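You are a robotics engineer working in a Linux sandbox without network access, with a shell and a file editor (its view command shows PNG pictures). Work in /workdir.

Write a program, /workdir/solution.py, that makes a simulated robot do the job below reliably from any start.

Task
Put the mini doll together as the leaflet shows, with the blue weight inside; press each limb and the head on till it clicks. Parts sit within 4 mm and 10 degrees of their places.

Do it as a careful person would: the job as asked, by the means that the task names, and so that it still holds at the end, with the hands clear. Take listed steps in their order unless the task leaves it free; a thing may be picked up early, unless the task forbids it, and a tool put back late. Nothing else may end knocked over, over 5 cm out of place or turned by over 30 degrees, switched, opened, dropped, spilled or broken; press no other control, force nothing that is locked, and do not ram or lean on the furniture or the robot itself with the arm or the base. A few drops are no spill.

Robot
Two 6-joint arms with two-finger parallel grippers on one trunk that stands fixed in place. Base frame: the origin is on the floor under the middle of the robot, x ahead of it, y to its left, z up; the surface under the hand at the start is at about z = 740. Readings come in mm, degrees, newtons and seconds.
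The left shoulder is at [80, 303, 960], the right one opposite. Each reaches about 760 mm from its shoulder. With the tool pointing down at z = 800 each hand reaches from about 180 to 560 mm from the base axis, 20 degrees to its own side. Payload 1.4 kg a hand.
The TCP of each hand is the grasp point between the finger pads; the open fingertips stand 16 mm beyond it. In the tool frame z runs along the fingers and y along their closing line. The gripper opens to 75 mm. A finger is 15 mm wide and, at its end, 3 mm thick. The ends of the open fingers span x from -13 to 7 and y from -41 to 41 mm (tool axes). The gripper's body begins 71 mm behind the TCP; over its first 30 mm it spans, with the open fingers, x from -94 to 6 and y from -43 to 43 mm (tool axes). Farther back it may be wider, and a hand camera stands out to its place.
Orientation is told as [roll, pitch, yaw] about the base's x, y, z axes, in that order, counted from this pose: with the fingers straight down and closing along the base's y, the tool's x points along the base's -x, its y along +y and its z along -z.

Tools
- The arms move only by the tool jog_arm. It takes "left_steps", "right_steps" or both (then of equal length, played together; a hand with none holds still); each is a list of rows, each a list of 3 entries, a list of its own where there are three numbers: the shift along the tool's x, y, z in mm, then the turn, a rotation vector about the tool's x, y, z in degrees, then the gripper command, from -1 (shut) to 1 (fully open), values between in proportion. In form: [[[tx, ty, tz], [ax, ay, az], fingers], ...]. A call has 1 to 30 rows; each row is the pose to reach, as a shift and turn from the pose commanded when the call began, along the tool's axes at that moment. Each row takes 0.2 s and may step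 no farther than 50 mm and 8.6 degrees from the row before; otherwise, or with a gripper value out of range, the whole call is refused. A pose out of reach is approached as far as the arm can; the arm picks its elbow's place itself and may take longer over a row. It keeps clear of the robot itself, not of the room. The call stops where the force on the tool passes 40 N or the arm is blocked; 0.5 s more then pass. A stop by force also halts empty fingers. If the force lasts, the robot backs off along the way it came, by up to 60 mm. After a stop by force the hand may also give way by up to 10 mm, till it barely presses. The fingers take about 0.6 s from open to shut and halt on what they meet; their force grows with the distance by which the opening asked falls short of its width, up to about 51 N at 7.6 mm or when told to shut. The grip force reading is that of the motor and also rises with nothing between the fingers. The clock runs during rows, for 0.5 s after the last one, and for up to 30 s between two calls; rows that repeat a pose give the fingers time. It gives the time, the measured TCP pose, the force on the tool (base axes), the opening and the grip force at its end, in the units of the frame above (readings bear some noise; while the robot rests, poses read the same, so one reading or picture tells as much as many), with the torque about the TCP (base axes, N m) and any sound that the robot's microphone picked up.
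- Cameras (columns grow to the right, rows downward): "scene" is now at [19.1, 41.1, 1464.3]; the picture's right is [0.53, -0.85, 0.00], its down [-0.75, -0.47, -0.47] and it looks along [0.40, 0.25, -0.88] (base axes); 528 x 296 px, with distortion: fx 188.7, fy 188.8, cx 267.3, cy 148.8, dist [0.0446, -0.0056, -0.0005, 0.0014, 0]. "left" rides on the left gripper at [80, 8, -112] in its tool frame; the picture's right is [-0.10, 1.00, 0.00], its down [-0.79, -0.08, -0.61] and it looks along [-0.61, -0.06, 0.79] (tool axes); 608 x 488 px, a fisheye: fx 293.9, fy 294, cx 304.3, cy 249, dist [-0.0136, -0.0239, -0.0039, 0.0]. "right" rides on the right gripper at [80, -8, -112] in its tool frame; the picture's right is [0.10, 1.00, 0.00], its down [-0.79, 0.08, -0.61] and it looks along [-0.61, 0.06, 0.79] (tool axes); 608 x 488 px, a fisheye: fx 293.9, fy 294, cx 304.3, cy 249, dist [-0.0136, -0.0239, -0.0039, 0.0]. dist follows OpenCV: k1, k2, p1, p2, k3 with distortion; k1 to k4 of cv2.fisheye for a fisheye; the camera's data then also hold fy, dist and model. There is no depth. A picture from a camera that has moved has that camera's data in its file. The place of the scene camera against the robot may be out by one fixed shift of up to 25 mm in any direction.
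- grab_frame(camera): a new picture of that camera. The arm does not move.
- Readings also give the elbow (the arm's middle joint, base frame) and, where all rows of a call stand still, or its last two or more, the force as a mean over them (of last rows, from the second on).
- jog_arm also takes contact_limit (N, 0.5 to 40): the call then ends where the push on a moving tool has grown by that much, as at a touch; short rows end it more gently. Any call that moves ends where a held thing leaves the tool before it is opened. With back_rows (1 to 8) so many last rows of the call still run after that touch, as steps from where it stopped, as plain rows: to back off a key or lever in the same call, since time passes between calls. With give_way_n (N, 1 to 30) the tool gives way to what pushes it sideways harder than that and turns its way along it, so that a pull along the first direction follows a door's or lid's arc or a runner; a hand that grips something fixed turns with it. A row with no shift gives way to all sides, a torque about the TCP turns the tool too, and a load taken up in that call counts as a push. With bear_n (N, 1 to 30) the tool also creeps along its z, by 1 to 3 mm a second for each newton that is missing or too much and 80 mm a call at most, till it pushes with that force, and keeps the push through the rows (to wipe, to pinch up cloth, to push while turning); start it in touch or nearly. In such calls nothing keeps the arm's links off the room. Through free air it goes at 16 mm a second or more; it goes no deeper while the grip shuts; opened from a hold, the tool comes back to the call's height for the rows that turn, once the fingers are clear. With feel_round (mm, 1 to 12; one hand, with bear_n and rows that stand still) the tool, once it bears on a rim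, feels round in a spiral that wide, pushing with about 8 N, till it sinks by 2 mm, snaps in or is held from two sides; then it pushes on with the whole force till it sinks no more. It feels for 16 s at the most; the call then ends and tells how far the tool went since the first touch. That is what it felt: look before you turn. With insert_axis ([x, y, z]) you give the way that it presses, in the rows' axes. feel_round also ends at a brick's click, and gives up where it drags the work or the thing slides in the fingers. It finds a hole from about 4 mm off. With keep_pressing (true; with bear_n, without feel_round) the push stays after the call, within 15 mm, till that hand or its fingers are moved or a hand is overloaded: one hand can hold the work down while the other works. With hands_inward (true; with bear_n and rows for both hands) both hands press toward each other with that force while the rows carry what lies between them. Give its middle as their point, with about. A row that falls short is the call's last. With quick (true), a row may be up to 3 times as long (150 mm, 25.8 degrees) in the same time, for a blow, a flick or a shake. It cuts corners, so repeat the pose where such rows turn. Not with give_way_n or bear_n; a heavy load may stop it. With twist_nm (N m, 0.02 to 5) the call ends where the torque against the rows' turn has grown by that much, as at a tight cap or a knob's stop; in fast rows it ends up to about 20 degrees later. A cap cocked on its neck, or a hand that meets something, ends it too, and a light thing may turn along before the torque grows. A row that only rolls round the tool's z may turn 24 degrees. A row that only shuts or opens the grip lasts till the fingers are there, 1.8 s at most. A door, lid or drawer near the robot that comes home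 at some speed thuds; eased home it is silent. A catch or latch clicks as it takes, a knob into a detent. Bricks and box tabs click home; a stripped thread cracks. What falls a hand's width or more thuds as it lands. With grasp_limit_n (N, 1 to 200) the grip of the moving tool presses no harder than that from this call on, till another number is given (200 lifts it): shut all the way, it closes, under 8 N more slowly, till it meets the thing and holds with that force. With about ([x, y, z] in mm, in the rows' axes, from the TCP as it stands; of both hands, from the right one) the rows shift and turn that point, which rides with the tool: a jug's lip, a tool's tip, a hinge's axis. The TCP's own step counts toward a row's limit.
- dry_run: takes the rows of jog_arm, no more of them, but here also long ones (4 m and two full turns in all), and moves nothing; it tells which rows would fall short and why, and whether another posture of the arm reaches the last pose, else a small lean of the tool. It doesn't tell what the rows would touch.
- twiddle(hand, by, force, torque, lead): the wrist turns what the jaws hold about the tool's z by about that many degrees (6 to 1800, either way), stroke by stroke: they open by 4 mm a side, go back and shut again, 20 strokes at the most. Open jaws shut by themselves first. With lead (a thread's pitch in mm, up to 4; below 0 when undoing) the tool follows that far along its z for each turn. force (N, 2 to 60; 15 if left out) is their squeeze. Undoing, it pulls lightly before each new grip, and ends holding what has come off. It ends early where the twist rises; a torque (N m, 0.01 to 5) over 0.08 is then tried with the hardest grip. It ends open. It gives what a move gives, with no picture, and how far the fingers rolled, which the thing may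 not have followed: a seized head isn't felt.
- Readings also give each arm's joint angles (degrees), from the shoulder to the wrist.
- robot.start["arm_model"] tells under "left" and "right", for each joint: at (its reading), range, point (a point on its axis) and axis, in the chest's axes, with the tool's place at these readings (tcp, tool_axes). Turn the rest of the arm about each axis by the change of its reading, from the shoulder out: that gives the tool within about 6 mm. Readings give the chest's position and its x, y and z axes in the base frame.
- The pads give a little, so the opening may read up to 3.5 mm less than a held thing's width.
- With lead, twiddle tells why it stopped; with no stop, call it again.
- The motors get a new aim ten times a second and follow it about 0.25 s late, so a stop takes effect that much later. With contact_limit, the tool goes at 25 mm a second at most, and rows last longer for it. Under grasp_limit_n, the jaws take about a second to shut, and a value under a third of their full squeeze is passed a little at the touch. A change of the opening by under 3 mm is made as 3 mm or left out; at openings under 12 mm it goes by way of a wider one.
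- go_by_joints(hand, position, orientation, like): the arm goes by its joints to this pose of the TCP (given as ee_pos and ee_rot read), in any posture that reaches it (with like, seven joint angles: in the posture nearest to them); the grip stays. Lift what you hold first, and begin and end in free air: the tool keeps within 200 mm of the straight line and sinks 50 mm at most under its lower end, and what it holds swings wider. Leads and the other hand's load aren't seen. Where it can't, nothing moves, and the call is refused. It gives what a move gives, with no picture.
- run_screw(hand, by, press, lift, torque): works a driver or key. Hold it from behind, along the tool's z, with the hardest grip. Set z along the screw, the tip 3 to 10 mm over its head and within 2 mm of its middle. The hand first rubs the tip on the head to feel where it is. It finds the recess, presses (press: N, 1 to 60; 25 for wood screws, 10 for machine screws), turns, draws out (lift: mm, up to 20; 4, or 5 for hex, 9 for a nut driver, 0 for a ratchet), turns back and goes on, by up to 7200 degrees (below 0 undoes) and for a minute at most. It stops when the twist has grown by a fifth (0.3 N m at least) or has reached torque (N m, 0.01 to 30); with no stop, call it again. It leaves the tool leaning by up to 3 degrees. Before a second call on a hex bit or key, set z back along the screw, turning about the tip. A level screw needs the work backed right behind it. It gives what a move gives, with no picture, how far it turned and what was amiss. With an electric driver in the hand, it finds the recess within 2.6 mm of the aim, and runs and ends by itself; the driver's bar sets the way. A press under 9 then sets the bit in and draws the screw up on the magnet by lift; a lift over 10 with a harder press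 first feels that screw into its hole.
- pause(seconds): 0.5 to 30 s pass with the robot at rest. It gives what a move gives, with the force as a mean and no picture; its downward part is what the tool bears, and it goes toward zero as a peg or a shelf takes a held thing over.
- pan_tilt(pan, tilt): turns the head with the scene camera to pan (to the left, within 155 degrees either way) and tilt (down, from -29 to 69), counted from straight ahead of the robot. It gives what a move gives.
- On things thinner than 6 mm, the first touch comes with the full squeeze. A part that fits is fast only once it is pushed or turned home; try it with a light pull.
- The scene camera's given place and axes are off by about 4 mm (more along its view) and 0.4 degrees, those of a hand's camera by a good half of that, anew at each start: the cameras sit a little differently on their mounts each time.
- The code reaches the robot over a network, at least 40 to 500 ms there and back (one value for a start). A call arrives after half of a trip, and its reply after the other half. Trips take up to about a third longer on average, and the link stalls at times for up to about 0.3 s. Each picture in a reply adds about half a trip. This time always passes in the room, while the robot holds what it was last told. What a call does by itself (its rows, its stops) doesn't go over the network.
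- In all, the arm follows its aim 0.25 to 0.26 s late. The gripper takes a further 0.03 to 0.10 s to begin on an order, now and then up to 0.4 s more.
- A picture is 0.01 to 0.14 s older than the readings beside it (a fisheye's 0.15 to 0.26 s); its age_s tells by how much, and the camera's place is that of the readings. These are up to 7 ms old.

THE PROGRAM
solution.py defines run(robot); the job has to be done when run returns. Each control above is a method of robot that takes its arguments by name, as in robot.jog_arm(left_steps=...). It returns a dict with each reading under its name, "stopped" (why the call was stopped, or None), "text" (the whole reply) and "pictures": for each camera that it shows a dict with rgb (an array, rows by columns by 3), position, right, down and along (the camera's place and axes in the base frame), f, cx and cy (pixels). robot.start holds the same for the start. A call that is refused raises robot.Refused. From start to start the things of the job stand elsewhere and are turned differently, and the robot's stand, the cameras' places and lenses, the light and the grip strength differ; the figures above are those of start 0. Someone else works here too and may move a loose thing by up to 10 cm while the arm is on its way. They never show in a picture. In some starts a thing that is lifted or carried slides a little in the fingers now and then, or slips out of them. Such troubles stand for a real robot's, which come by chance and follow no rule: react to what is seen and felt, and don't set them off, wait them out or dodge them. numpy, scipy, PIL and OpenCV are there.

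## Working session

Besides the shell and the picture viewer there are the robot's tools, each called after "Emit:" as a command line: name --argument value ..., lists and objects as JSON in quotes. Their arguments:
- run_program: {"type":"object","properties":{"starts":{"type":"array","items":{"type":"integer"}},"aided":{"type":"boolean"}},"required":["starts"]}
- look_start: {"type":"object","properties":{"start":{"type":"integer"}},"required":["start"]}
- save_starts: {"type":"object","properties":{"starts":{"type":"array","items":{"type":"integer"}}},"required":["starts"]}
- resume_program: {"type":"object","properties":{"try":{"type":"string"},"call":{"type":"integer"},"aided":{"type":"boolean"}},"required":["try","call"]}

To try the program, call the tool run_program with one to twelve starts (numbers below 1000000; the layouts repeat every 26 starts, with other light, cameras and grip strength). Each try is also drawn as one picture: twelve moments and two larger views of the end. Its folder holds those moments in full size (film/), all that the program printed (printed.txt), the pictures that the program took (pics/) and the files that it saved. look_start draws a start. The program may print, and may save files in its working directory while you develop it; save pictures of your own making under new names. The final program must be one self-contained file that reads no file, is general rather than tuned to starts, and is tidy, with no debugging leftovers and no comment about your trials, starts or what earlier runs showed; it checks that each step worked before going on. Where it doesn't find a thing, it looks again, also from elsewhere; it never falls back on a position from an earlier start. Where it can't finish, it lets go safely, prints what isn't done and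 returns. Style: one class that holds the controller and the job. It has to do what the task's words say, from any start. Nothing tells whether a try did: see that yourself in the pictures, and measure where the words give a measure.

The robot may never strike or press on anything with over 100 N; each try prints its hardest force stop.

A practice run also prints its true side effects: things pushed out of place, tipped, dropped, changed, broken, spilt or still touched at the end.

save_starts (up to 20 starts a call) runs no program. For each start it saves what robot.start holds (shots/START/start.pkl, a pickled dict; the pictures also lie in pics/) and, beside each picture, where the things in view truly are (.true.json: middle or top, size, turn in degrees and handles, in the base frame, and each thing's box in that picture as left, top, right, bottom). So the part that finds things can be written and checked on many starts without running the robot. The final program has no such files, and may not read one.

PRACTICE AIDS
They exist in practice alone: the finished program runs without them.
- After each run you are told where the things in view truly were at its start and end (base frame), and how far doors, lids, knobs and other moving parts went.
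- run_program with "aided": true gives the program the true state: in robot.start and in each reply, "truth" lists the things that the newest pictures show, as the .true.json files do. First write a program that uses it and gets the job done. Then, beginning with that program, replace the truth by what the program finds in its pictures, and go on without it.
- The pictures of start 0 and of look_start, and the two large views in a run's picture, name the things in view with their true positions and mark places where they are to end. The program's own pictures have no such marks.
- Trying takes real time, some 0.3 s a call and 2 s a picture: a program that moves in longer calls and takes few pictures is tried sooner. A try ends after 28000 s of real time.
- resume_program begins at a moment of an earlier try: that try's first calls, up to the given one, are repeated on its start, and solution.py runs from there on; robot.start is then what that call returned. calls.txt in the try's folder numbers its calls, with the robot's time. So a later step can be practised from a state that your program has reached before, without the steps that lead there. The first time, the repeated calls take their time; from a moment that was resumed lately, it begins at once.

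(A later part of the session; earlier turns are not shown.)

View /workdir/tmp/a.png

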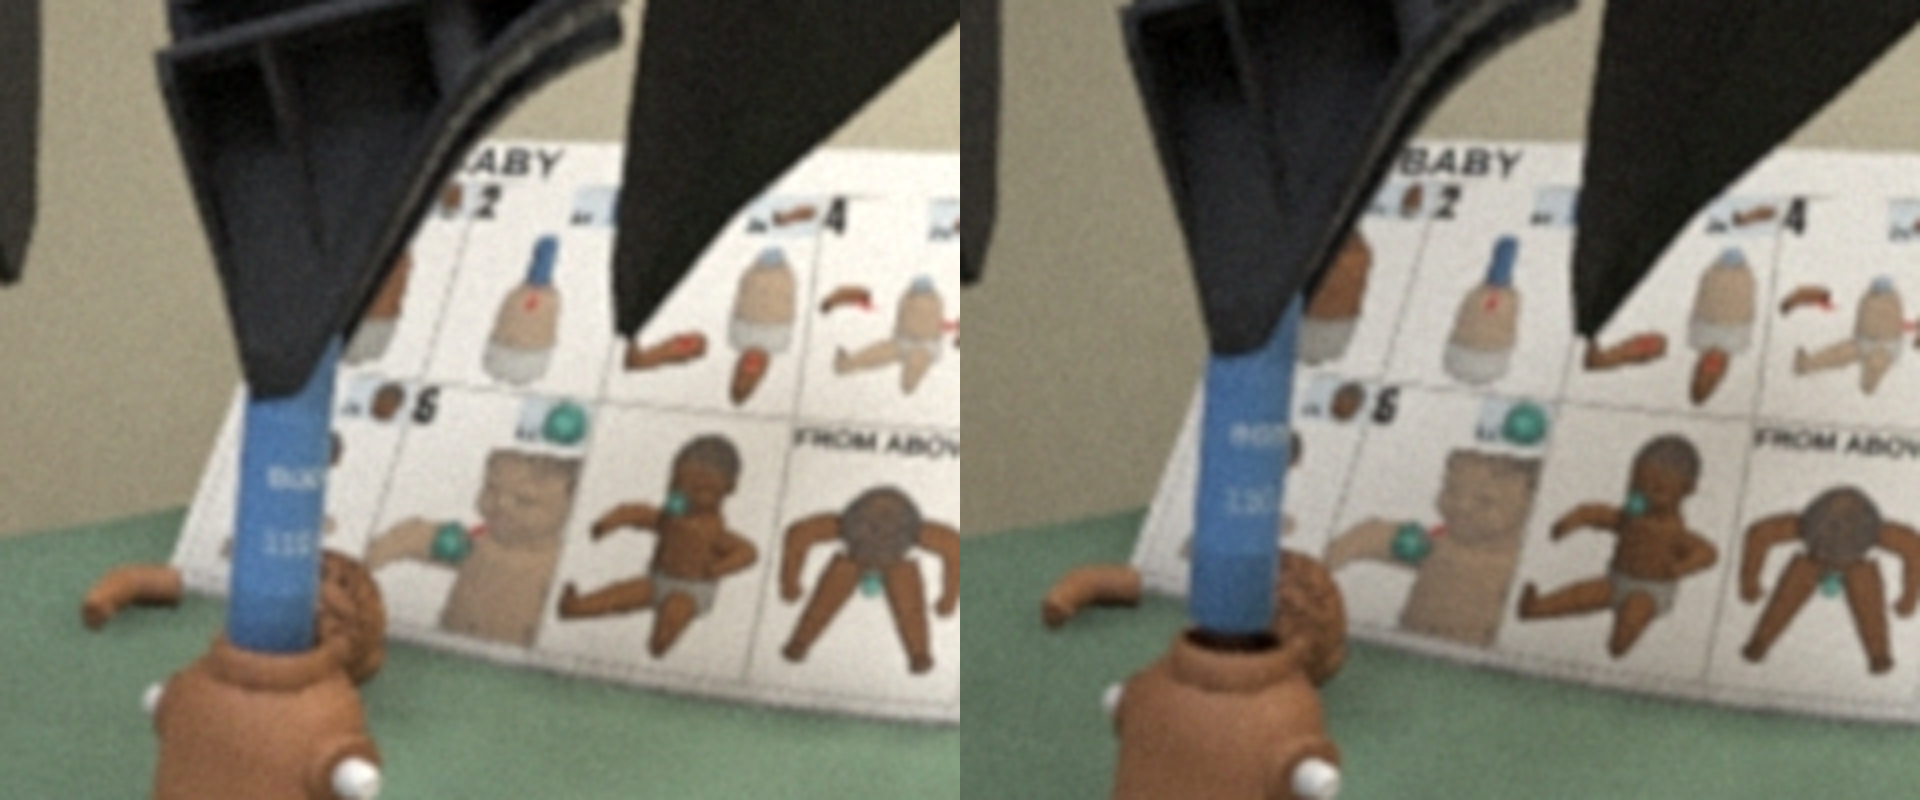

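```bash
cd /workdir && ls -la src dev && wc -l src/*.py && cat build.sh resume.sh && cat src/a_geometry.py src/b_models.py
```

```text
dev:
total 176
drwxr-xr-x  2 agent agent  4096 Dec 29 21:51 .
drwxr-xr-x 11 agent agent  4096 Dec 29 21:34 ..
-rw-r--r--  1 agent agent  4047 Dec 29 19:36 ba.py
-rw-r--r--  1 agent agent  5030 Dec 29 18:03 base.py
-rw-r--r--  1 agent agent   764 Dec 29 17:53 e1.py
-rw-r--r--  1 agent agent   613 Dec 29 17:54 e2.py
-rw-r--r--  1 agent agent  1198 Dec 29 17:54 e3.py
-rw-r--r--  1 agent agent  1218 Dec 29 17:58 e4.py
-rw-r--r--  1 agent agent  4827 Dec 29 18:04 e5.py
-rw-r--r--  1 agent agent  1792 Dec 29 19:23 e6.py
-rw-r--r--  1 agent agent 10943 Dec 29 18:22 eng.py
-rw-r--r--  1 agent agent  4483 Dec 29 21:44 fake.py
-rw-r--r--  1 agent agent   357 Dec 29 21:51 fl.py
-rw-r--r--  1 agent agent  3444 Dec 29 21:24 off.py
-rw-r--r--  1 agent agent  1041 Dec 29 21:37 rooms.py
-rw-r--r--  1 agent agent   248 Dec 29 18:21 sf2.py
-rw-r--r--  1 agent agent  3891 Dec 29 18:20 shapefit.py
-rw-r--r--  1 agent agent  3970 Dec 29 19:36 shapes.py
-rw-r--r--  1 agent agent   745 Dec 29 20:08 show.py
-rw-r--r--  1 agent agent   322 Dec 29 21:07 sv.py
-rw-r--r--  1 agent agent   387 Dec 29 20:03 t1.py
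-rw-r--r--  1 agent agent  1069 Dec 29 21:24 t10.py
-rw-r--r--  1 agent agent  2371 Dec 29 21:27 t11.py
-rw-r--r--  1 agent agent  1399 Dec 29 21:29 t12.py
-rw-r--r--  1 agent agent   561 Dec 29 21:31 t13.py
-rw-r--r--  1 agent agent   248 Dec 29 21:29 t14.py
-rw-r--r--  1 agent agent   176 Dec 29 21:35 t15.py
-rw-r--r--  1 agent agent   888 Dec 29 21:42 t16.py
-rw-r--r--  1 agent agent  1302 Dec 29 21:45 t17.py
-rw-r--r--  1 agent agent   783 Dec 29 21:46 t18.py
-rw-r--r--  1 agent agent   988 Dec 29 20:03 t2.py
-rw-r--r--  1 agent agent  1068 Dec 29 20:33 t3.py
-rw-r--r--  1 agent agent   919 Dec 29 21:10 t4.py
-rw-r--r--  1 agent agent  1611 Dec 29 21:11 t5.py
-rw-r--r--  1 agent agent   285 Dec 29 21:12 t6.py
-rw-r--r--  1 agent agent  1174 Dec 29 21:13 t7.py
-rw-r--r--  1 agent agent   644 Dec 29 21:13 t8.py
-rw-r--r--  1 agent agent   961 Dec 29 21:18 t9.py
-rw-r--r--  1 agent agent  2132 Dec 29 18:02 vis.py

src:
total 200
drwxr-xr-x  2 agent agent  4096 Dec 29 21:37 .
drwxr-xr-x 11 agent agent  4096 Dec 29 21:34 ..
-rw-r--r--  1 agent agent  7935 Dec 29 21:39 a_geometry.py
-rw-r--r--  1 agent agent 10568 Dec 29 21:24 b_models.py
-rw-r--r--  1 agent agent 15600 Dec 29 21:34 c_vision.py
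-rw-r--r--  1 agent agent  6546 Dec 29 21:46 d_plan.py
-rw-r--r--  1 agent agent  2782 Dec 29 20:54 e12.py
-rw-r--r--  1 agent agent  4838 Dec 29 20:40 e9.py
-rw-r--r--  1 agent agent 24080 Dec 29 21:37 k_core.py
-rw-r--r--  1 agent agent 10556 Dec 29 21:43 l_room.py
-rw-r--r--  1 agent agent 13132 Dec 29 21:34 m_plan.py
-rw-r--r--  1 agent agent  9511 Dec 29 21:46 n_skills.py
-rw-r--r--  1 agent agent   991 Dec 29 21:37 o_run.py
-rw-r--r--  1 agent agent  6109 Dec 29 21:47 x_dev.py
-rw-r--r--  1 agent agent 59551 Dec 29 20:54 z_blob.py
   212 src/a_geometry.py
   201 src/b_models.py
   286 src/c_vision.py
   119 src/d_plan.py
    37 src/e12.py
    74 src/e9.py
   438 src/k_core.py
   180 src/l_room.py
   219 src/m_plan.py
   182 src/n_skills.py
    30 src/o_run.py
   107 src/x_dev.py
     3 src/z_blob.py
  2088 total
#!/bin/sh
cd /workdir/src; cat [a-w]_*.py "$@" > ../solution.py
#!/bin/sh
# resume.sh RUN STATE files...
r=$(ls -d runs/$1* | head -1); f=$(find $r -name "$2.pkl" | head -1); shift; shift
python3 -c "import base64,zlib;print('\nimport base64,zlib\nBLOB=zlib.decompress(base64.b64decode(%r))'%base64.b64encode(zlib.compress(open('$f','rb').read())).decode())" > src/z_blob.py
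./build.sh x_dev.py z_blob.py "$@"
"""Puts the mini doll together: weight, legs, arms, head and soother.

Millimetres, degrees and newtons throughout. A pose is a 4 x 4 matrix, a twist
is a shift followed by a rotation vector.
"""
from types import SimpleNamespace

import cv2
import numpy as np
from scipy import ndimage
from scipy.interpolate import PchipInterpolator
from scipy.spatial import ConvexHull

RAD = np.pi / 180
TABLE = 740.0
UP = np.array([0.0, 0.0, 1.0])


class Record(SimpleNamespace):
    """Plain data that equals only itself."""
    __eq__, __ne__, __hash__ = object.__eq__, object.__ne__, object.__hash__


# ------------------------------------------------------------------ geometry

def norm(v):
    return np.linalg.norm(v, axis=-1)


def unit(v):
    return np.asarray(v, float) / (norm(v)[..., None] + 1e-12)


def wrap(angle):
    return (angle + 180) % 360 - 180


def azimuth(v):
    return np.arctan2(v[..., 1], v[..., 0]) / RAD


def turn(axis, angle):
    """Pose(s) of a rotation about the x (0), y (1) or z (2) axis."""
    angle = np.asarray(angle, float) * RAD
    i, j = (axis + 1) % 3, (axis + 2) % 3
    m = np.zeros(angle.shape + (4, 4))
    m[..., axis, axis] = m[..., 3, 3] = 1
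    m[..., i, i] = m[..., j, j] = np.cos(angle)
    m[..., j, i] = np.sin(angle)
    m[..., i, j] = -np.sin(angle)
    return m


def shift(*p):
    """Pose(s) of a shift, given as one vector or as x, y, z."""
    p = np.asarray(p[0], float) if len(p) == 1 else np.stack(np.broadcast_arrays(*p), -1)
    m = np.zeros(p.shape[:-1] + (4, 4)) + np.eye(4)
    m[..., :3, 3] = p
    return m


def raised(m, height):
    return shift(0, 0, height) @ m


def inverse(m):
    return np.linalg.inv(m)


def apply(m, p):
    return np.asarray(p, float) @ np.swapaxes(m[..., :3, :3], -1, -2) + (
        m[..., None, :3, 3] if np.ndim(p) > 1 else m[..., :3, 3])


def moved_balls(m, balls):
    """Balls, as rows of x, y, z and radius, at the pose(s) m."""
    centres = apply(m, balls[..., :3])
    return np.concatenate([centres, np.broadcast_to(balls[..., 3:], centres.shape[:-1] + (1,))], -1)


def pose_of(twist):
    m = shift(twist[:3])
    m[:3, :3] = cv2.Rodrigues(np.asarray(twist[3:], float) * RAD)[0]
    return m


def twist_of(m):
    return np.r_[m[:3, 3], cv2.Rodrigues(m[:3, :3].copy())[0].ravel() / RAD]


def about(centre, twist):
    """Pose that shifts a point and turns about it."""
    return shift(centre) @ pose_of(twist) @ shift(-np.asarray(centre))


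def twist_about(centre, m):
    return twist_of(shift(-np.asarray(centre)) @ m @ shift(centre))


def adjoint(m):
    """Takes twists from the frame m to the frame in which m is given."""
    a = np.zeros((6, 6))
    a[:3, :3] = a[3:, 3:] = m[:3, :3]
    a[:3, 3:] = np.cross(m[:3, 3], m[:3, :3].T).T * RAD
    return a


def between(a, b, n):
    """n poses on the straight way from a to b, ending at b."""
    step = twist_of(inverse(a) @ b)
    return np.array([a @ pose_of(step * k / n) for k in range(1, n + 1)])


# ------------------------------------------------------------------ the arms

SIDE = {"left": 1, "right": -1}
OTHER = {"left": "right", "right": "left"}
DOWN = np.diag([-1.0, 1.0, -1.0, 1.0])
JOINT_LOW = np.array([-148, -88, 18, -88, 2, -118.0])
JOINT_HIGH = np.array([173, 118, 175, 88, 178, 118.0])
STIFFNESS = np.array([80, 80, 80, 10, 10, 10.0]) * RAD     # N m per degree
DEAD_BAND = np.array([0.25, 0.5, 0.45, 0.35, 0.42, 0.33])     # lag of a joint by friction
WRIST_TO_TCP = np.array([44, 0, 166.3])
OPEN = 75.0
FINGERS, HAND = 44, 69                                     # so many balls cover the fingers, and the whole hand
STAND = np.array([[-300, -428, 800], [165, 428, 872.0]])   # the plate that carries the arms


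def tool_pose(point, tilt, heading):
    """Fingers down, tilted towards the heading, closing level across it."""
    return shift(point) @ turn(2, heading) @ turn(1, -np.asarray(tilt)) @ DOWN


def links(hand, q):
    """Frames of the six joints and of the tool."""
    s, q = SIDE[hand], np.moveaxis(np.asarray(q, float), -1, 0)
    frames = [shift(60, 300 * s, 960) @ turn(2, -s * q[0])]
    for step in (shift(20, 0, 0) @ turn(1, q[1]), shift(0, 0, 264) @ turn(1, q[2] - 90),
                 shift(245, 0, 60) @ turn(1, q[3] - 90),
                 shift(0, 0, -74) @ turn(0, s * (q[4] - 90)), turn(2, s * q[5]),
                 DOWN @ shift(WRIST_TO_TCP)):
        frames.append(frames[-1] @ step)
    return frames


def forward(hand, q):
    return links(hand, q)[-1]


def joint_twists(hand, q):
    """Twist about the base's origin of a degree of each joint, as columns."""
    s = SIDE[hand]
    frames = links(hand, q)
    axes = np.array([f[:3, i] * sign for f, i, sign in
                     zip(frames, (2, 1, 1, 1, 0, 2), (-s, 1, 1, 1, s, s))])
    points = np.array([f[:3, 3] for f in frames[:6]])
    return np.hstack([np.cross(points, axes) * RAD, axes]).T


def backward(hand, tool):
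    """Joint angles for the tool pose(s); out of reach, the elbow comes out below its limit."""
    s = SIDE[hand]
    wrist = apply(tool, -WRIST_TO_TCP) - [60, 300 * s, 960]
    swing = azimuth(wrist)
    r = turn(2, -swing) @ tool @ DOWN
    pitch = np.arctan2(r[..., 0, 2], r[..., 2, 2])
    x = np.hypot(wrist[..., 0], wrist[..., 1]) + 74 * np.sin(pitch) - 20
    z = wrist[..., 2] + 74 * np.cos(pitch)
    upper, lower = 264, np.hypot(245, 60)
    bend = np.arccos(np.clip((x * x + z * z - upper ** 2 - lower ** 2) / (2 * upper * lower), -1, 1))
    q2 = (np.arctan2(x, z) - np.arctan2(lower * np.sin(bend), upper + lower * np.cos(bend))) / RAD
    q3 = (bend + np.arctan2(60, 245)) / RAD
    return np.stack([-s * swing, q2, q3, wrap(pitch / RAD - q2 - q3 + 180),
                     90 - s * np.arcsin(np.clip(r[..., 1, 2], -1, 1)) / RAD,
                     s * np.arctan2(r[..., 1, 0], r[..., 1, 1]) / RAD], -1)


def joint_margin(q):
    return np.minimum(q - JOINT_LOW, JOINT_HIGH - q).min(-1)


def hand_balls(opening):
    """Balls (x, y, z, radius) in the tool frame that cover the hand; the fingers come first."""
    finger = [(4, 1.5, 12.5, 3.6), (3, 2, 7, 4.2), (-2, 2, 7, 4.2), (2.5, 2.5, 0, 4.8), (-6, 2.5, 0, 5.5),
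              (2, 3, -9, 5.5), (-6, 3, -9, 6), (-14, 3, -9, 6), (1, 4.5, -20, 7), (-11, 4.5, -20, 7.5),
              (-22, 4, -20, 7), (-1, 7, -33, 9), (-17, 7, -33, 10), (-33, 6, -33, 9), (-3, 11, -50, 12),
              (-24, 11, -50, 13), (-46, 9, -48, 11), (-66, 9, -56, 10), (-86, 9, -62, 10),
              (-4, 11, -65, 11), (-26, 11, -65, 12), (-48, 11, -65, 12)]
    balls = [(x, s * (y + opening / 2), z, r) for s in (1, -1) for x, y, z, r in finger]
    balls += [(x, y, -80, 16) for x in (-8, -32, -56, -80) for y in (-32, -11, 11, 32)]
    balls += [(-44, 0, z, 33) for z in (-105, -135, -165)] + [(-85, 0, -103, 24)]
    balls += [(83, 0, -116, 22), (58, 0, -122, 11), (38, 0, -124, 11), (16, 0, -126, 12), (-4, 0, -128, 12)]
    return np.array(balls, float)


def arm_balls(hand, q):
    """Balls that cover the upper arm and the forearm."""
    joints = np.stack([frame[..., :3, 3] for frame in links(hand, q)[1:5]], -2)
    blend = np.array([np.interp(np.r_[0:2.01:0.25, 3], range(4), row) for row in np.eye(4)]).T
    centres = blend @ joints
    return np.concatenate([centres, np.full(centres.shape[:-1] + (1,), 42.0)], -1)


def hand_hulls(opening):
    """Planes of the convex pieces of the hand that can hide things, in the tool frame."""
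    pieces = [[(x, y, z) for x in (-94, 8) for y in (-50, 50) for z in (-57, -95)],
              [(x, y, z) for x in (-80, -12) for y in (-32, 32) for z in (-95, -230)],
              [(x, y, z) for x in (-20, 72) for y in (-10, 10) for z in (-115, -135)]]
    edge = [(8.5, 17.5, 4), (-2, 17.5, 4), (8.5, -10, 9), (8.5, -57, 25), (-68, -57, 22)]
    for s in (1, -1):
        pieces.append([(x, s * (opening / 2 + y), z) for x, z, thick in edge for y in (-1, thick)])
    return [ConvexHull(p).equations for p in pieces]


# ------------------------------------------------------- shapes of the parts
# The torso, head, weight and soother stand on their origin, with x to the doll's
# front. A limb has its origin in the mouth of its socket, x away from the torso.

SKIN, WHITE, HAIR, BLUE, TEAL, HOLE = range(1, 7)
VOXEL = 0.7


def smooth(rows, n):
    k = np.arange(len(rows))
    return PchipInterpolator(k, np.asarray(rows, float))(np.linspace(0, k[-1], n * k[-1] + 1))


def loft(centres, u, v, n):
    """Closed grid of points through rings with these centres and half axes."""
    a = np.arange(n)[:, None] * 2 * np.pi / n
    grid = centres[:, None] + (1 + (np.pi / n) ** 2 / 3) * (np.cos(a) * u[:, None] + np.sin(a) * v[:, None])
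    ends = [centres[i] + (grid[i] - centres[i]) * 0.01 for i in (0, -1)]
    return np.concatenate([ends[0][None], grid, ends[1][None]])


def lathe(rows, n):
    """Rings about z from rows of z, half x[, half y[, centre x]]."""
    rows = np.asarray(rows, float).T
    zero = 0 * rows[0]
    return loft(np.c_[rows[3] if len(rows) > 3 else zero, zero, rows[0]],
                np.c_[rows[1], zero, zero], np.c_[zero, rows[min(2, len(rows) - 1)], zero], n)


def egg(centre, radii, n=20):
    a = np.linspace(0.12, np.pi - 0.12, n // 2 + 1)
    return lathe(np.c_[-np.cos(a), np.sin(a)], n) * radii + centre


def stud(seat, radius):
    """A flat boss with its white peg."""
    rows = [(-10, radius), (-5, radius), (-2.5, radius), (-0.6, radius), (0, radius - 0.6),
            (0, 4.62), (2.4, 4.6), (4.8, 4.6), (7.1, 3.3)]
    return apply(seat @ turn(1, 90), lathe(rows, 28)), [SKIN] * 6 + [WHITE] * 4


HIP = {s: shift(24.55, 15.8 * s, 14.8) @ turn(2, 22.25 * s) for s in (1, -1)}
SHOULDER = {s: shift(2.94, 28.15 * s, 67.9) @ turn(2, 76.64 * s) for s in (1, -1)}


def torso_shape():
    nappy = smooth([(2, 22.83, 25.82), (9.9, 24.13, 27.95), (17.9, 24.79, 28.53),
                    (26.8, 25.75, 29.13), (35.68, 24.98, 28.96)], 3)
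    chest = smooth([(35.98, 24.73, 28.31), (44.7, 24.11, 28.04), (55.6, 23.45, 27.19),
                    (66.5, 22.52, 26.55), (74.5, 21.98, 24.87), (80.4, 21.29, 22.99),
                    (85.4, 18.1, 18.48), (88.4, 16.29, 16.03)], 3)
    neck = [(91.4, 13.73, 13.73), (94.3, 13.73, 13.73), (95.3, 12.22, 12.22), (95.3, 11.13, 11.13)]
    body = lathe(np.vstack([nappy, chest, neck]), 72)
    colours = [WHITE] * (len(nappy) + 1) + [SKIN] * (len(chest) + 3) + [HOLE]
    return ([(body, colours)] + [stud(seat, 12.24) for seat in HIP.values()]
            + [stud(seat, 10.26) for seat in SHOULDER.values()])


def leg_shape():
    rows = smooth([(0, 13.6, 13.63, 0), (6.9, 13.83, 13.85, 0), (14.7, 13.86, 13.92, -0.09),
                   (23.6, 13.69, 13.6, -0.12), (32.4, 12.25, 12.33, -0.85), (41.3, 11.32, 11.08, -1.95),
                   (49.2, 10.56, 10.59, -3), (57, 9.33, 9.26, -3.88), (64.9, 8.02, 7.97, -4.9),
                   (72.7, 7.09, 7.06, -5.77)], 4)
    shank = apply(turn(1, 90) @ turn(2, 180), lathe(np.vstack([(0, 4.8, 4.8, 0), rows]), 40))
    return [(shank, [HOLE] + [SKIN] * (len(rows) + 1)),
            (egg((74.24, 0, 3.31), (6.27, 8.66, 16.88), 32), SKIN),
            (egg((75.12, 0, 15.84), (2.98, 8.43, 4.53), 16), SKIN)]


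def arm_shape(side):
    rows = smooth([(0, 0, 0, 10.65, 10.68, 0), (7.25, 0, 0, 10.73, 10.82, 0),
                   (14.49, -0.09, 0.04, 10.97, 10.87, 2), (21.74, 0.67, 0.07, 10.52, 10.46, 12),
                   (29.2, 3.01, 0.11, 10.12, 9.94, 40), (29.61, 6.16, 0.24, 9.83, 9.68, 68),
                   (32.79, 18.63, 0.59, 8.42, 8.25, 78), (35.37, 27.95, 0.86, 7.46, 7.16, 80),
                   (36.46, 36.23, 1.29, 6.94, 6.67, 80), (36.36, 41.49, 1.44, 7.05, 8.04, 80)], 4)
    rows = np.vstack([(0, 0, 0, 4.8, 4.8, 0), rows])
    bend, zero = rows[:, 5] * RAD, 0 * rows[:, 0]
    limb = loft(rows[:, :3], np.c_[-np.sin(bend), np.cos(bend), zero] * rows[:, 3:4],
                np.c_[zero, zero, rows[:, 4]], 36)
    pieces = [(limb, [HOLE] + [SKIN] * len(rows)),
              (egg((36.41, 41.98, 1.39), (7.03, 8.98, 7.89)), SKIN),
              (egg((36.15, 48.15, 1.68), (5.22, 2.28, 9.05)), SKIN),
              (egg((31.09, 44.75, 2.11), (3.77, 2.57, 5.21)), SKIN)]
    return [(grid * [1, -side, 1], colour) for grid, colour in pieces]


def head_shape():
    ball = egg((0, 0, 0), (1, 1, 1), 72)
    x, y, z = np.moveaxis(ball, 2, 0)
    bulge = -0.16 * x * z - 0.55 * z * (1 - z * z) - 0.08 * x * y * y + 0.6 * z * y * y
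    skull = ball * ((29.93, 27.18, 30.61) + bulge[..., None]) + (1.12, 0, 36.43)
    pieces = [(lathe(np.c_[[0, 4, 8, 12, 17], np.linspace(17.72, 18.6, 5)], 48), SKIN), (skull, HAIR),
              (egg((9.14, 0, 22.37), (20.44, 22.37, 20.6), 48), SKIN),
              (egg((17.79, 0, 10.72), (6.76, 8.56, 8.96), 24), SKIN),
              (egg((28.52, 0, 27.36), (5.27, 4.53, 3.39), 16), SKIN),
              (egg((32.08, 0, 17.85), (2.96, 4.81, 2.63), 16), SKIN)]
    for s in (1, -1):
        pieces += [(egg((16.36, 10.66 * s, 21.24), (11.3, 10.26, 11.69), 24), SKIN),
                   (egg((0, 27 * s, 29.83), (4.78, 3.17, 7.06), 24), SKIN)]
    return pieces


def weight_shape():
    return [(lathe([(0, 9.4)] + [(z, 10.35) for z in np.linspace(1, 79.9, 21)] + [(80.9, 9.4)], 36), BLUE)]


def soother_shape():
    return [(lathe([(0, 10), (1.8, 10.16), (3.4, 6.8), (4.8, 4.55), (9.7, 4.3), (14.5, 4.1)], 32), TEAL)]


def mesh_edges(grid, colours):
    """Per edge: middle, the normals and colours of its two faces, length, way across it."""
    beside = np.roll(grid, -1, 1)
    normal = unit(np.cross(beside[1:] - grid[:-1], grid[1:] - beside[:-1]))
    centre = (grid[1:] + grid[:-1] + beside[1:] + beside[:-1]) / 4
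    normal *= np.sign(((centre - centre.mean((0, 1))) * normal).sum())
    along = [(grid[1:] + grid[:-1]) / 2, np.roll(normal, 1, 1), normal, colours, colours,
             norm(grid[1:] - grid[:-1]), centre - np.roll(centre, 1, 1)]
    around = [(grid + beside)[1:-1] / 2, normal[:-1], normal[1:], colours[:-1], colours[1:],
              norm(beside - grid)[1:-1], centre[1:] - centre[:-1]]
    return [np.concatenate([x.reshape(-1, *x.shape[2:]) for x in pair]) for pair in zip(along, around)]


def fill_voxels(model, grid, colours):
    points, labels = [], []
    closed = np.concatenate([grid, grid[:, :1]], 1)
    for a, b, colour in zip(closed, closed[1:], colours[:, 0]):
        band = np.linspace(a, b, int(norm(b - a).max() / VOXEL * 2) + 2)
        steps = int(norm(np.diff(band, axis=1)).max() / VOXEL * 2) + 2
        points.append(np.linspace(band[:, :-1], band[:, 1:], steps).reshape(-1, 3))
        labels.append(np.full(len(points[-1]), colour))
    index = ((np.concatenate(points) - model.corner) / VOXEL).astype(int)
    low, high = index.min(0) - 1, index.max(0) + 2
    piece = np.zeros(high - low, np.uint8)
    piece[tuple((index - low).T)] = np.concatenate(labels)
    piece[ndimage.binary_fill_holes(piece > 0) & (piece == 0)] = np.bincount(colours.ravel()).argmax()
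    room = model.voxels[tuple(map(slice, low, high))]
    room[room == 0] = piece[room == 0]


def build_model(pieces, balls):
    """Edges for the outline, voxels for what a part hides, balls for keeping clear of it."""
    pieces = [(grid, np.broadcast_to(np.reshape(colour, (-1, 1)), (len(grid) - 1, grid.shape[1])))
              for grid, colour in pieces]
    columns = [np.concatenate(c) for c in zip(*[mesh_edges(*piece) for piece in pieces])]
    model = Record(**dict(zip(("point", "normal1", "normal2", "colour1", "colour2", "length", "across"), columns)))
    low, high = model.point.min(0), model.point.max(0)
    model.middle, model.corner = (low + high) / 2, low - 3
    model.radius = norm(model.point - model.middle).max() + 1
    model.voxels = np.zeros(np.ceil((high - low + 6) / VOXEL).astype(int), np.uint8)
    for piece in pieces:
        fill_voxels(model, *piece)
    model.balls = np.array(balls, float)
    solid = model.voxels > 0
    shell = np.random.default_rng(0).permutation(np.argwhere(solid & ~ndimage.binary_erosion(solid)))[:3500]
    model.cloud, model.cloud_colour = model.corner + VOXEL * (shell + 0.5), model.voxels[tuple(shell.T)]
    model.cloud_normal = -unit(np.stack(np.gradient(ndimage.gaussian_filter(solid * 1.0, 1.5)), -1)[tuple(shell.T)])
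    model.hull = model.point[ConvexHull(model.point).vertices]
    model.colour = {BLUE: BLUE, TEAL: TEAL}.get(model.colour1[0], SKIN)
    return model


def build_models():
    pegs = [(*apply(seat, (2, 0, 0)), 6) for seat in (*HIP.values(), *SHOULDER.values())]
    models = {
        "torso": build_model(torso_shape(), [(0, y, z, r) for y in (-4, 4) for z, r in
                                             ((14, 25), (30, 26), (50, 24), (68, 22))] + [(0, 0, 85, 16)] + pegs),
        "leg": build_model(leg_shape(), [(6, 0, 0, 14), (21, 0, 0, 14), (36, 0, -1, 12), (49, 0, -3, 11),
                                         (61, 0, -4, 9), (73, 0, -4, 9), (74, 0, 11, 9)]),
        "head": build_model(head_shape(), [(1, 0, 36, 31), (0, 0, 8, 19), (16, 0, 20, 19)]),
        "weight": build_model(weight_shape(), [(0, 0, z, 11.5) for z in np.linspace(7, 74, 6)]),
        "soother": build_model(soother_shape(), [(0, 0, 2, 10), (0, 0, 10, 5)])}
    head = models["head"]
    head.cloud_colour[head.cloud @ [-0.62, 0, 0.78] < 24] = SKIN
    for name, s in SIDE.items():
        models[name + " arm"] = build_model(arm_shape(s), [
            (5, 0, 0, 11), (16, 0, 0, 11), (28, -3 * s, 0, 10.5), (32, -16 * s, 0, 9),
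            (35, -29 * s, 1, 8), (36, -42 * s, 1, 9)])
    return models


ROUND = ("weight", "soother")
REST = {"torso": np.eye(4), "head": np.eye(4), "weight": np.eye(4), "soother": np.eye(4), "leg": shift(0, 0, 13.6),
        **{name + " arm": shift(0, 0, 12.4) @ turn(1, 3.5) @ turn(0, 3.4 * s) for name, s in SIDE.items()}}


def ways_to_lie(kind, model, any_way):
    """Poses on a floor at z = 0, turned all round: as the part usually lies, or in any way."""
    if not any_way:
        return turn(2, np.arange(0, 360, 360 if kind in ROUND else 10)) @ REST[kind]
    if kind in ROUND:
        tilted = turn(1, [0, 60, 90, 120, 180])
    elif kind[-3:] in ("leg", "arm"):
        tilted = turn(0, np.arange(0, 360, 30))
    else:
        tilted = np.array([turn(1, tilt) @ turn(2, spin) for tilt in (0, 45, 90, 135, 180)
                           for spin in range(0, 360, 30 if tilt % 180 else 360)])
    tilted = shift(0, 0, -apply(tilted, model.hull)[..., 2].min(1)) @ tilted
    return (turn(2, np.arange(0, 360, 15))[:, None] @ tilted).reshape(-1, 4, 4)
```

```bash
cd /workdir && cat src/c_vision.py
```

```text
# -------------------------------------------------------------------- vision

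FOCAL = 294.0      # misfits are counted in pixels of a hand camera
GRID = 56          # a patch is compared with a part on so many cells squared
CELLS = np.stack(np.divmod(np.arange(GRID * GRID), GRID), 1)


def soft(x):
    return 1 / (1 + np.exp(-np.clip(x, -30, 30)))


def table_colour(rgb):
    """Median colour of the green table top, or None where too little of it shows."""
    small = cv2.blur(rgb, (5, 5))[::3, ::3].astype(float)
    green = (small[..., 1] > 1.05 * small[..., [0, 2]].max(2)) & (small[..., 1] > 50)
    if green.sum() < 500:
        return None
    return np.median(small[green] / small[green][:, 1:2], 0) * np.median(small[green][:, 1])


def camera_pose(picture):
    z = unit(picture["along"])
    x = unit(np.cross(picture["down"], z))
    pose = shift(picture["position"])
    pose[:3, :3] = np.c_[x, np.cross(z, x), z]
    return pose


def make_view(picture, table):
    """Lens data and, for each colour of the parts, how much each pixel looks like it."""
    view = Record(focal=np.array([picture["f"], picture["fy"]]), centre=np.array([picture["cx"], picture["cy"]]),
                  lens=[*picture["dist"][3::-1], 1], rgb=picture["rgb"])
    image = (picture["rgb"] * (np.array([0.84, 1, 0.84]) * table[1] / table)).astype(np.float32)
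    r, g, b = cv2.split(image)
    view.tone = cv2.merge([0.12 * (r + g + b), r - g, 0.5 * (g - b)])
    r, g, b = cv2.split(cv2.GaussianBlur(image, (0, 0), 0.7))
    red, blue = np.log((r + 4) / (g + 4)), np.log((b + 4) / (g + 4))
    light = (r + g + b) / np.float32(2.68 * table[1])
    skin = soft((red - 0.27) / 0.04) * soft((-blue - 0.14) / 0.05)
    grey = soft((0.2 - red) / 0.04) * soft((red + 0.095) / 0.02) * soft((blue + 0.28) / 0.05)
    view.like = {
        SKIN: skin,
        HAIR: np.maximum(skin, soft((red - 0.1) / 0.05) * soft((1 - light) / 0.1) * soft((-blue - 0.05) / 0.05)),
        WHITE: grey * soft((light - 0.45) / 0.08) * soft((0.12 - blue) / 0.04),
        BLUE: soft((blue - 0.03) / 0.035) * soft((-red - 0.14) / 0.04),
        TEAL: soft((-red - 0.3) / 0.035) * soft((blue + 0.2) / 0.04) * soft((0.1 - blue) / 0.04),
        HOLE: np.clip(0.3 - 0.9 * np.log(light + 0.02), 0, 3) * soft((red - 0.1) / 0.05)}
    view.green = (soft((-red - 0.06) / 0.025) * soft((-blue - 0.04) / 0.03) * soft((red + 0.36) / 0.03)
                  * soft((light - 0.13) / 0.03))
    view.ground = np.maximum(view.green, soft((red - 0.05) / 0.015) * soft((blue - 0.01) / 0.02))
    shade = np.log(image[..., 0] + 10)
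    view.rough = np.minimum(np.abs(shade - cv2.medianBlur(shade, 3)), 0.08)
    view.dark = grey * soft((0.62 - light) / 0.06)
    view.black = grey * soft((0.42 - light) / 0.05)
    return view


def project(view, p):
    """Pixels of points in the camera frame."""
    r = norm(p[..., :2])[..., None] + 1e-9
    t = np.arctan2(r, p[..., 2:])
    return view.centre + view.focal * p[..., :2] / r * np.where(t < 1.45, t * np.polyval(view.lens, t * t), 9)


def rays_of(view, uv):
    """Unit rays in the camera frame through these pixels."""
    xy = (uv - view.centre) / view.focal
    t = r = norm(xy)[..., None] + 1e-9
    for _ in range(6):
        t = r / np.polyval(view.lens, t * t)
    return np.concatenate([xy / r * np.sin(t), np.cos(t)], -1)


def in_picture(view, uv, border=1):
    inside = ((uv > border) & (uv < np.array(view.green.shape[::-1]) - 1 - border)).all(-1)
    return inside & (norm(uv - view.centre) < 301 - border)


def sample(image, uv):
    if uv.ndim == 2:
        return sample(image, uv[:, None])[:, 0]
    uv = uv.astype(np.float32)
    return cv2.remap(image, uv[..., 0], uv[..., 1], cv2.INTER_LINEAR)


def cast_on_model(model, pose, rays):
    """Distance and colour of what the camera's rays first hit of a part."""
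    eye, rays = inverse(pose)[:3, 3], rays @ pose[:3, :3]
    distance, colour = np.full(len(rays), np.inf), np.zeros(len(rays), np.uint8)
    middle = rays @ (model.middle - eye)
    near = np.flatnonzero(norm(model.middle - eye) ** 2 - middle ** 2 < model.radius ** 2)
    if len(near):
        t = middle[near, None] + np.arange(-model.radius, model.radius, 1.2)
        index = ((eye - model.corner + t[..., None] * rays[near, None]) / VOXEL).astype(int)
        index = np.clip(index, 0, np.array(model.voxels.shape) - 1)
        hits = model.voxels[index[..., 0], index[..., 1], index[..., 2]] * (t > 0)
        first = np.arange(len(near)), (hits > 0).argmax(1)
        colour[near] = hits[first]
        distance[near] = np.where(hits[first] > 0, t[first], np.inf)
    return distance, colour


def cast_on_hulls(hulls, rays):
    """Distance at which the camera's rays first enter one of these convex bodies."""
    distance = np.full(len(rays), np.inf)
    for planes in hulls:
        slope = rays @ planes[:, :3].T + 1e-12
        t = -planes[:, 3] / slope
        enter, leave = np.where(slope < 0, t, -np.inf).max(1), np.where(slope > 0, t, np.inf).min(1)
        distance = np.where((enter < leave) & (enter > 0), np.minimum(distance, enter), distance)
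    return distance


def outline(view, model, pose, around):
    """The points of a part's outline and markings that should show at this pose."""
    sight = model.point - inverse(pose)[:3, 3]
    facing1, facing2 = (sight * model.normal1).sum(1), (sight * model.normal2).sum(1)
    marking = (model.colour1 != model.colour2) & (facing1 < 0) & (facing2 < 0)
    k = np.flatnonzero(((facing1 * facing2 < 0) | marking) & (model.length > 0.15))
    facing1, facing2, marking, sight = facing1[k], facing2[k], marking[k], unit(sight[k])
    colour1, colour2, across = model.colour1[k], model.colour2[k], model.across[k]

    tangent = unit(np.cross(across, model.normal1[k] + model.normal2[k]))
    sideways = np.cross(tangent, sight)
    sideways *= np.sign((sideways * across).sum(1) * np.where((colour1 == WHITE) | (colour2 == HOLE), -1, 1))[:, None]
    outward = np.abs(facing2)[:, None] * model.normal1[k] + np.abs(facing1)[:, None] * model.normal2[k]
    outward = unit(np.where(marking[:, None], sideways, outward))
    hole = (colour1 == HOLE) | (colour2 == HOLE)
    colour = np.where(marking, np.where(hole, HOLE, SKIN), np.where(facing1 < 0, colour1, colour2))
    length = model.length[k] * np.abs((tangent * np.cross(outward, sight)).sum(1))

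    point, outward = apply(pose, model.point[k]), outward @ pose[:3, :3].T
    depth, rays = norm(point), unit(point + 1.3 * outward)
    distance, behind = np.full(len(k), np.inf), np.zeros(len(k), int)
    for other, place in [(model, pose)] + around.parts + [(m, pose @ p) for m, p in around.riders]:
        d, c = cast_on_model(other, place, rays)
        behind, distance = np.where(d < distance, c, behind), np.minimum(distance, d)
    alike = (behind == colour) | (np.isin(behind, (SKIN, HAIR, HOLE)) & np.isin(colour, (SKIN, HAIR)))
    swap = (colour == WHITE) & (behind == SKIN)
    colour, behind = np.where(swap, SKIN, colour), np.where(swap, WHITE, behind)
    outward[swap] *= -1
    frontal = -np.maximum(facing1, facing2) / depth > 0.25
    shows = np.where(marking, (distance > depth - 5) & ((behind == WHITE) | hole) & frontal,
                     (distance > depth - 1.5) & ~alike)
    shows &= (cast_on_hulls(around.hulls, rays) > depth) & in_picture(view, project(view, point), 6)
    by_hand = cast_on_hulls([planes - [0, 0, 0, 5] for planes in around.hulls], rays[shows]) < depth[shows] + 40
    return Record(local=model.point[k][shows], point=point[shows], outward=outward[shows], colour=colour[shows],
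                  behind=behind[shows], length=np.minimum(length * FOCAL / depth, 4)[shows], by_hand=by_hand)


def find_edges(view, line, reach):
    """Seeks the edge within so many pixels of each outline point; notes its plane and how sure it is."""
    sight = unit(line.point)
    steps = np.arange(-reach - 5, reach + 5.01, 0.5)
    uv = project(view, sight[:, None] + steps[:, None] * line.outward[:, None] / FOCAL)
    like = np.zeros(uv.shape[:2], np.float32)
    for colour in np.unique(line.colour):
        like[line.colour == colour] = sample(view.like[colour], uv[line.colour == colour])
    tone, inside = sample(view.tone, uv), in_picture(view, uv)
    rows, j = np.arange(len(sight)), np.arange(8, len(steps) - 8)

    def mean(values, first, last):
        return sum(values[:, j + t] for t in range(first, last + 1)) / (last - first + 1)

    change = mean(tone, -4, -2) - mean(tone, 2, 4)
    within = mean(like, -6, -3)
    score = np.maximum(np.clip(within - mean(like, 3, 6), 0, 1) * norm(change) / (norm(change) + 10),
                       np.clip(within, 0, 1) * 0.5 * soft((norm(change) - 9) / 2)) * inside[:, j - 8] * inside[:, j + 8]
    best = (score * np.exp(-0.5 * (steps[j] / (reach + 1)) ** 2)).argmax(1)
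    slope = np.einsum("ijk,ik->ij", tone[:, :-2] - tone[:, 2:], unit(change[rows, best]))
    window = j[best, None] + np.arange(-3, 4)
    window = window[rows, slope[rows[:, None], window - 1].argmax(1), None] + np.arange(-3, 4)
    slope = slope[rows[:, None], window - 1]
    slope = np.clip(slope - 0.4 * slope.max(1, keepdims=True), 0, None) + 1e-9
    line.offset = (slope * steps[window]).sum(1) / slope.sum(1)
    line.plane = line.outward - line.offset[:, None] / FOCAL * sight
    finger = np.where((line.behind == WHITE)[:, None], sample(view.black, uv), sample(view.dark, uv))
    line.clear = 1 - line.by_hand * mean(finger, 3, 8)[rows, best]
    line.sure = np.clip((score[rows, best] * line.clear - 0.15) / 0.3, 0, 1)


def fit_part(view, model, expected, spread, around, start=None, reaches=(8, 5, 3, 2, 2)):
    """Pose in the camera frame at which a part's outline lies on the picture's edges.

    Twists are taken about the part's middle. Besides the pose, the result holds what
    the picture alone says there (information, gradient) and the share that matches.
    """
    pose = expected if start is None else start
    prior = np.linalg.inv(spread)
    anchor = apply(expected, model.middle)
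    for reach in reaches:
        line = outline(view, model, pose, around)
        if len(line.point) < 8:
            return Record(pose=pose, match=0.0, shown=0.0, matched=0.0, oddness=0.0)
        find_edges(view, line, reach)
        scale = max(0.4, reach / 4)
        for power in (1, 1.5, 1.5, None):
            point, middle = apply(pose, line.local), apply(pose, model.middle)
            slope = FOCAL / norm(point)[:, None] * line.plane
            misfit = (slope * point).sum(1)
            slope = np.c_[slope, np.cross(point - middle, slope) * RAD]
            weight = line.sure * line.length / (1 + (misfit / scale) ** 2) ** (power or 1.5) / (6 * scale ** 2)
            information, gradient = slope.T @ (slope * weight[:, None]), slope.T @ (weight * misfit)
            away = twist_about(anchor, pose @ inverse(expected))
            if power:
                pose = about(middle, -np.linalg.solve(information + prior, gradient + prior @ away)) @ pose
    shown = (line.length * np.maximum(line.clear, 0.3)).sum()
    matched = (line.sure * line.length * np.exp(-(misfit / 1.5) ** 2)).sum()
    return Record(pose=pose, information=information, gradient=gradient, shown=shown, matched=matched,
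                  match=matched / (shown + 1e-9), oddness=away @ prior @ away)


def patches(view, colour, taken):
    """The free patches of a colour that the table mostly surrounds, each sampled on a grid about its centre."""
    labels = ndimage.label((view.like[HAIR if colour == SKIN else colour] > 0.5) & ~taken)[0]
    whites = ndimage.label(ndimage.binary_opening((view.like[WHITE] > 0.5) & ~taken, np.ones((3, 3))))[0]
    for k in np.flatnonzero(np.bincount(labels.ravel())[1:] > (200 if colour == SKIN else 50)) + 1:
        own = labels == k
        away, size = cv2.distanceTransform((~own).astype(np.uint8), cv2.DIST_L2, 3), np.sqrt(own.sum())
        if view.ground[(away > 2) & (away < 6)].mean() < 0.4:
            continue
        white = np.isin(whites, np.setdiff1d(whites[away < 0.3 * size], whites[away > 0.8 * size]))
        own |= np.isin(labels, np.setdiff1d(labels[ndimage.binary_dilation(white, iterations=2)],
                                            labels[away > 0.8 * size]))
        own = ndimage.binary_fill_holes(own | white) & ~white
        patch = Record(cell=size / 16, centre=np.argwhere(own).mean(0)[::-1])
        uv = patch.centre + patch.cell * (CELLS + 0.5 - GRID / 2)
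        own, white, patch.rough = (sample(cv2.GaussianBlur(x.astype(np.float32), (0, 0), 0.5 * patch.cell), uv)
                                   for x in (own, white, view.rough))
        cover = np.minimum(3, 1 / (own + white + 1e-6))
        patch.own, patch.white, patch.inner = own * cover, white * cover, own > 0.98
        yield patch


def likeness(view, model, poses, patch):
    """How well the part at these poses looks like the patch, and how far in pixels it is off centre."""
    points = apply(poses, model.cloud)
    index = np.clip((project(view, points) - patch.centre) / patch.cell + GRID / 2, 0, GRID - 1).astype(int)
    facing = (points * (model.cloud_normal @ np.swapaxes(poses[:, :3, :3], 1, 2))).sum(2) < 0
    index = (index[..., 0] * GRID + index[..., 1]) * facing
    order, rows = np.argsort(-norm(points), 1), np.arange(len(poses))[:, None]
    drawn = np.zeros((len(poses), GRID * GRID), np.uint8)
    drawn[rows, index[rows, order]] = model.cloud_colour[order]
    drawn[:, 0] = 0
    white = drawn == WHITE
    own = (drawn > 0) & ~white
    both = (drawn > 0) @ (patch.own + patch.white) + own @ patch.own + white @ patch.white
    score = both / ((drawn > 0).sum(1) + patch.own.sum() + patch.white.sum())
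    if patch.inner.sum() > 20:
        rough, hair = patch.rough[patch.inner], drawn[:, patch.inner] == HAIR
        score += 0.04 * unit(hair - hair.mean(1, keepdims=True)) @ unit(rough - rough.mean())
    return score, patch.cell * (patch.own @ CELLS / patch.own.sum() - own @ CELLS / (own.sum(1)[:, None] + 1e-9))


def guess_poses(view, camera, model, ways, patch):
    """Poses in the camera frame at which a part that lies on the table in these ways covers the patch."""
    middles, uv = apply(ways, model.middle), np.tile(patch.centre, (len(ways), 1))
    for _ in range(2):
        rays = rays_of(view, uv) @ camera[:3, :3].T
        reach = (TABLE + middles[:, 2:] - camera[2, 3]) / np.minimum(rays[:, 2:], -0.1)
        poses = inverse(camera) @ shift(camera[:3, 3] + reach * rays - middles) @ ways
        score, miss = likeness(view, model, poses, patch)
        uv = uv + miss
    return poses, score


def identify(view, camera, model, ways, patch, around, tries):
    """The best fit of a part to the patch, if it lies in one of these ways."""
    poses, scores = guess_poses(view, camera, model, ways, patch)
    best = Record(merit=0.0)
    for _ in range(tries):
        k = scores.argmax()
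        if scores[k] < 0.72:
            break
        middle, up = apply(poses[k], model.middle), camera[2, :3]
        spread = np.diag([3.0] * 3 + [4.0] * 3) ** 2
        spread[:3, :3] += 0.06 ** 2 * np.outer(middle, middle)
        spread[3:, 3:] += 10 ** 2 * np.outer(up, up)
        fit = fit_part(view, model, poses[k], spread, around, reaches=(6, 4, 3, 2))
        fit.likeness = likeness(view, model, fit.pose[None], patch)[0][0]
        fit.merit = fit.likeness + 0.4 * (fit.match - 1) - 0.004 * fit.oddness
        best = fit if fit.merit > best.merit else best
        scores[(poses[:, :3, :3] * poses[k, :3, :3]).sum((1, 2)) > 2.7] = 0
    return best
```

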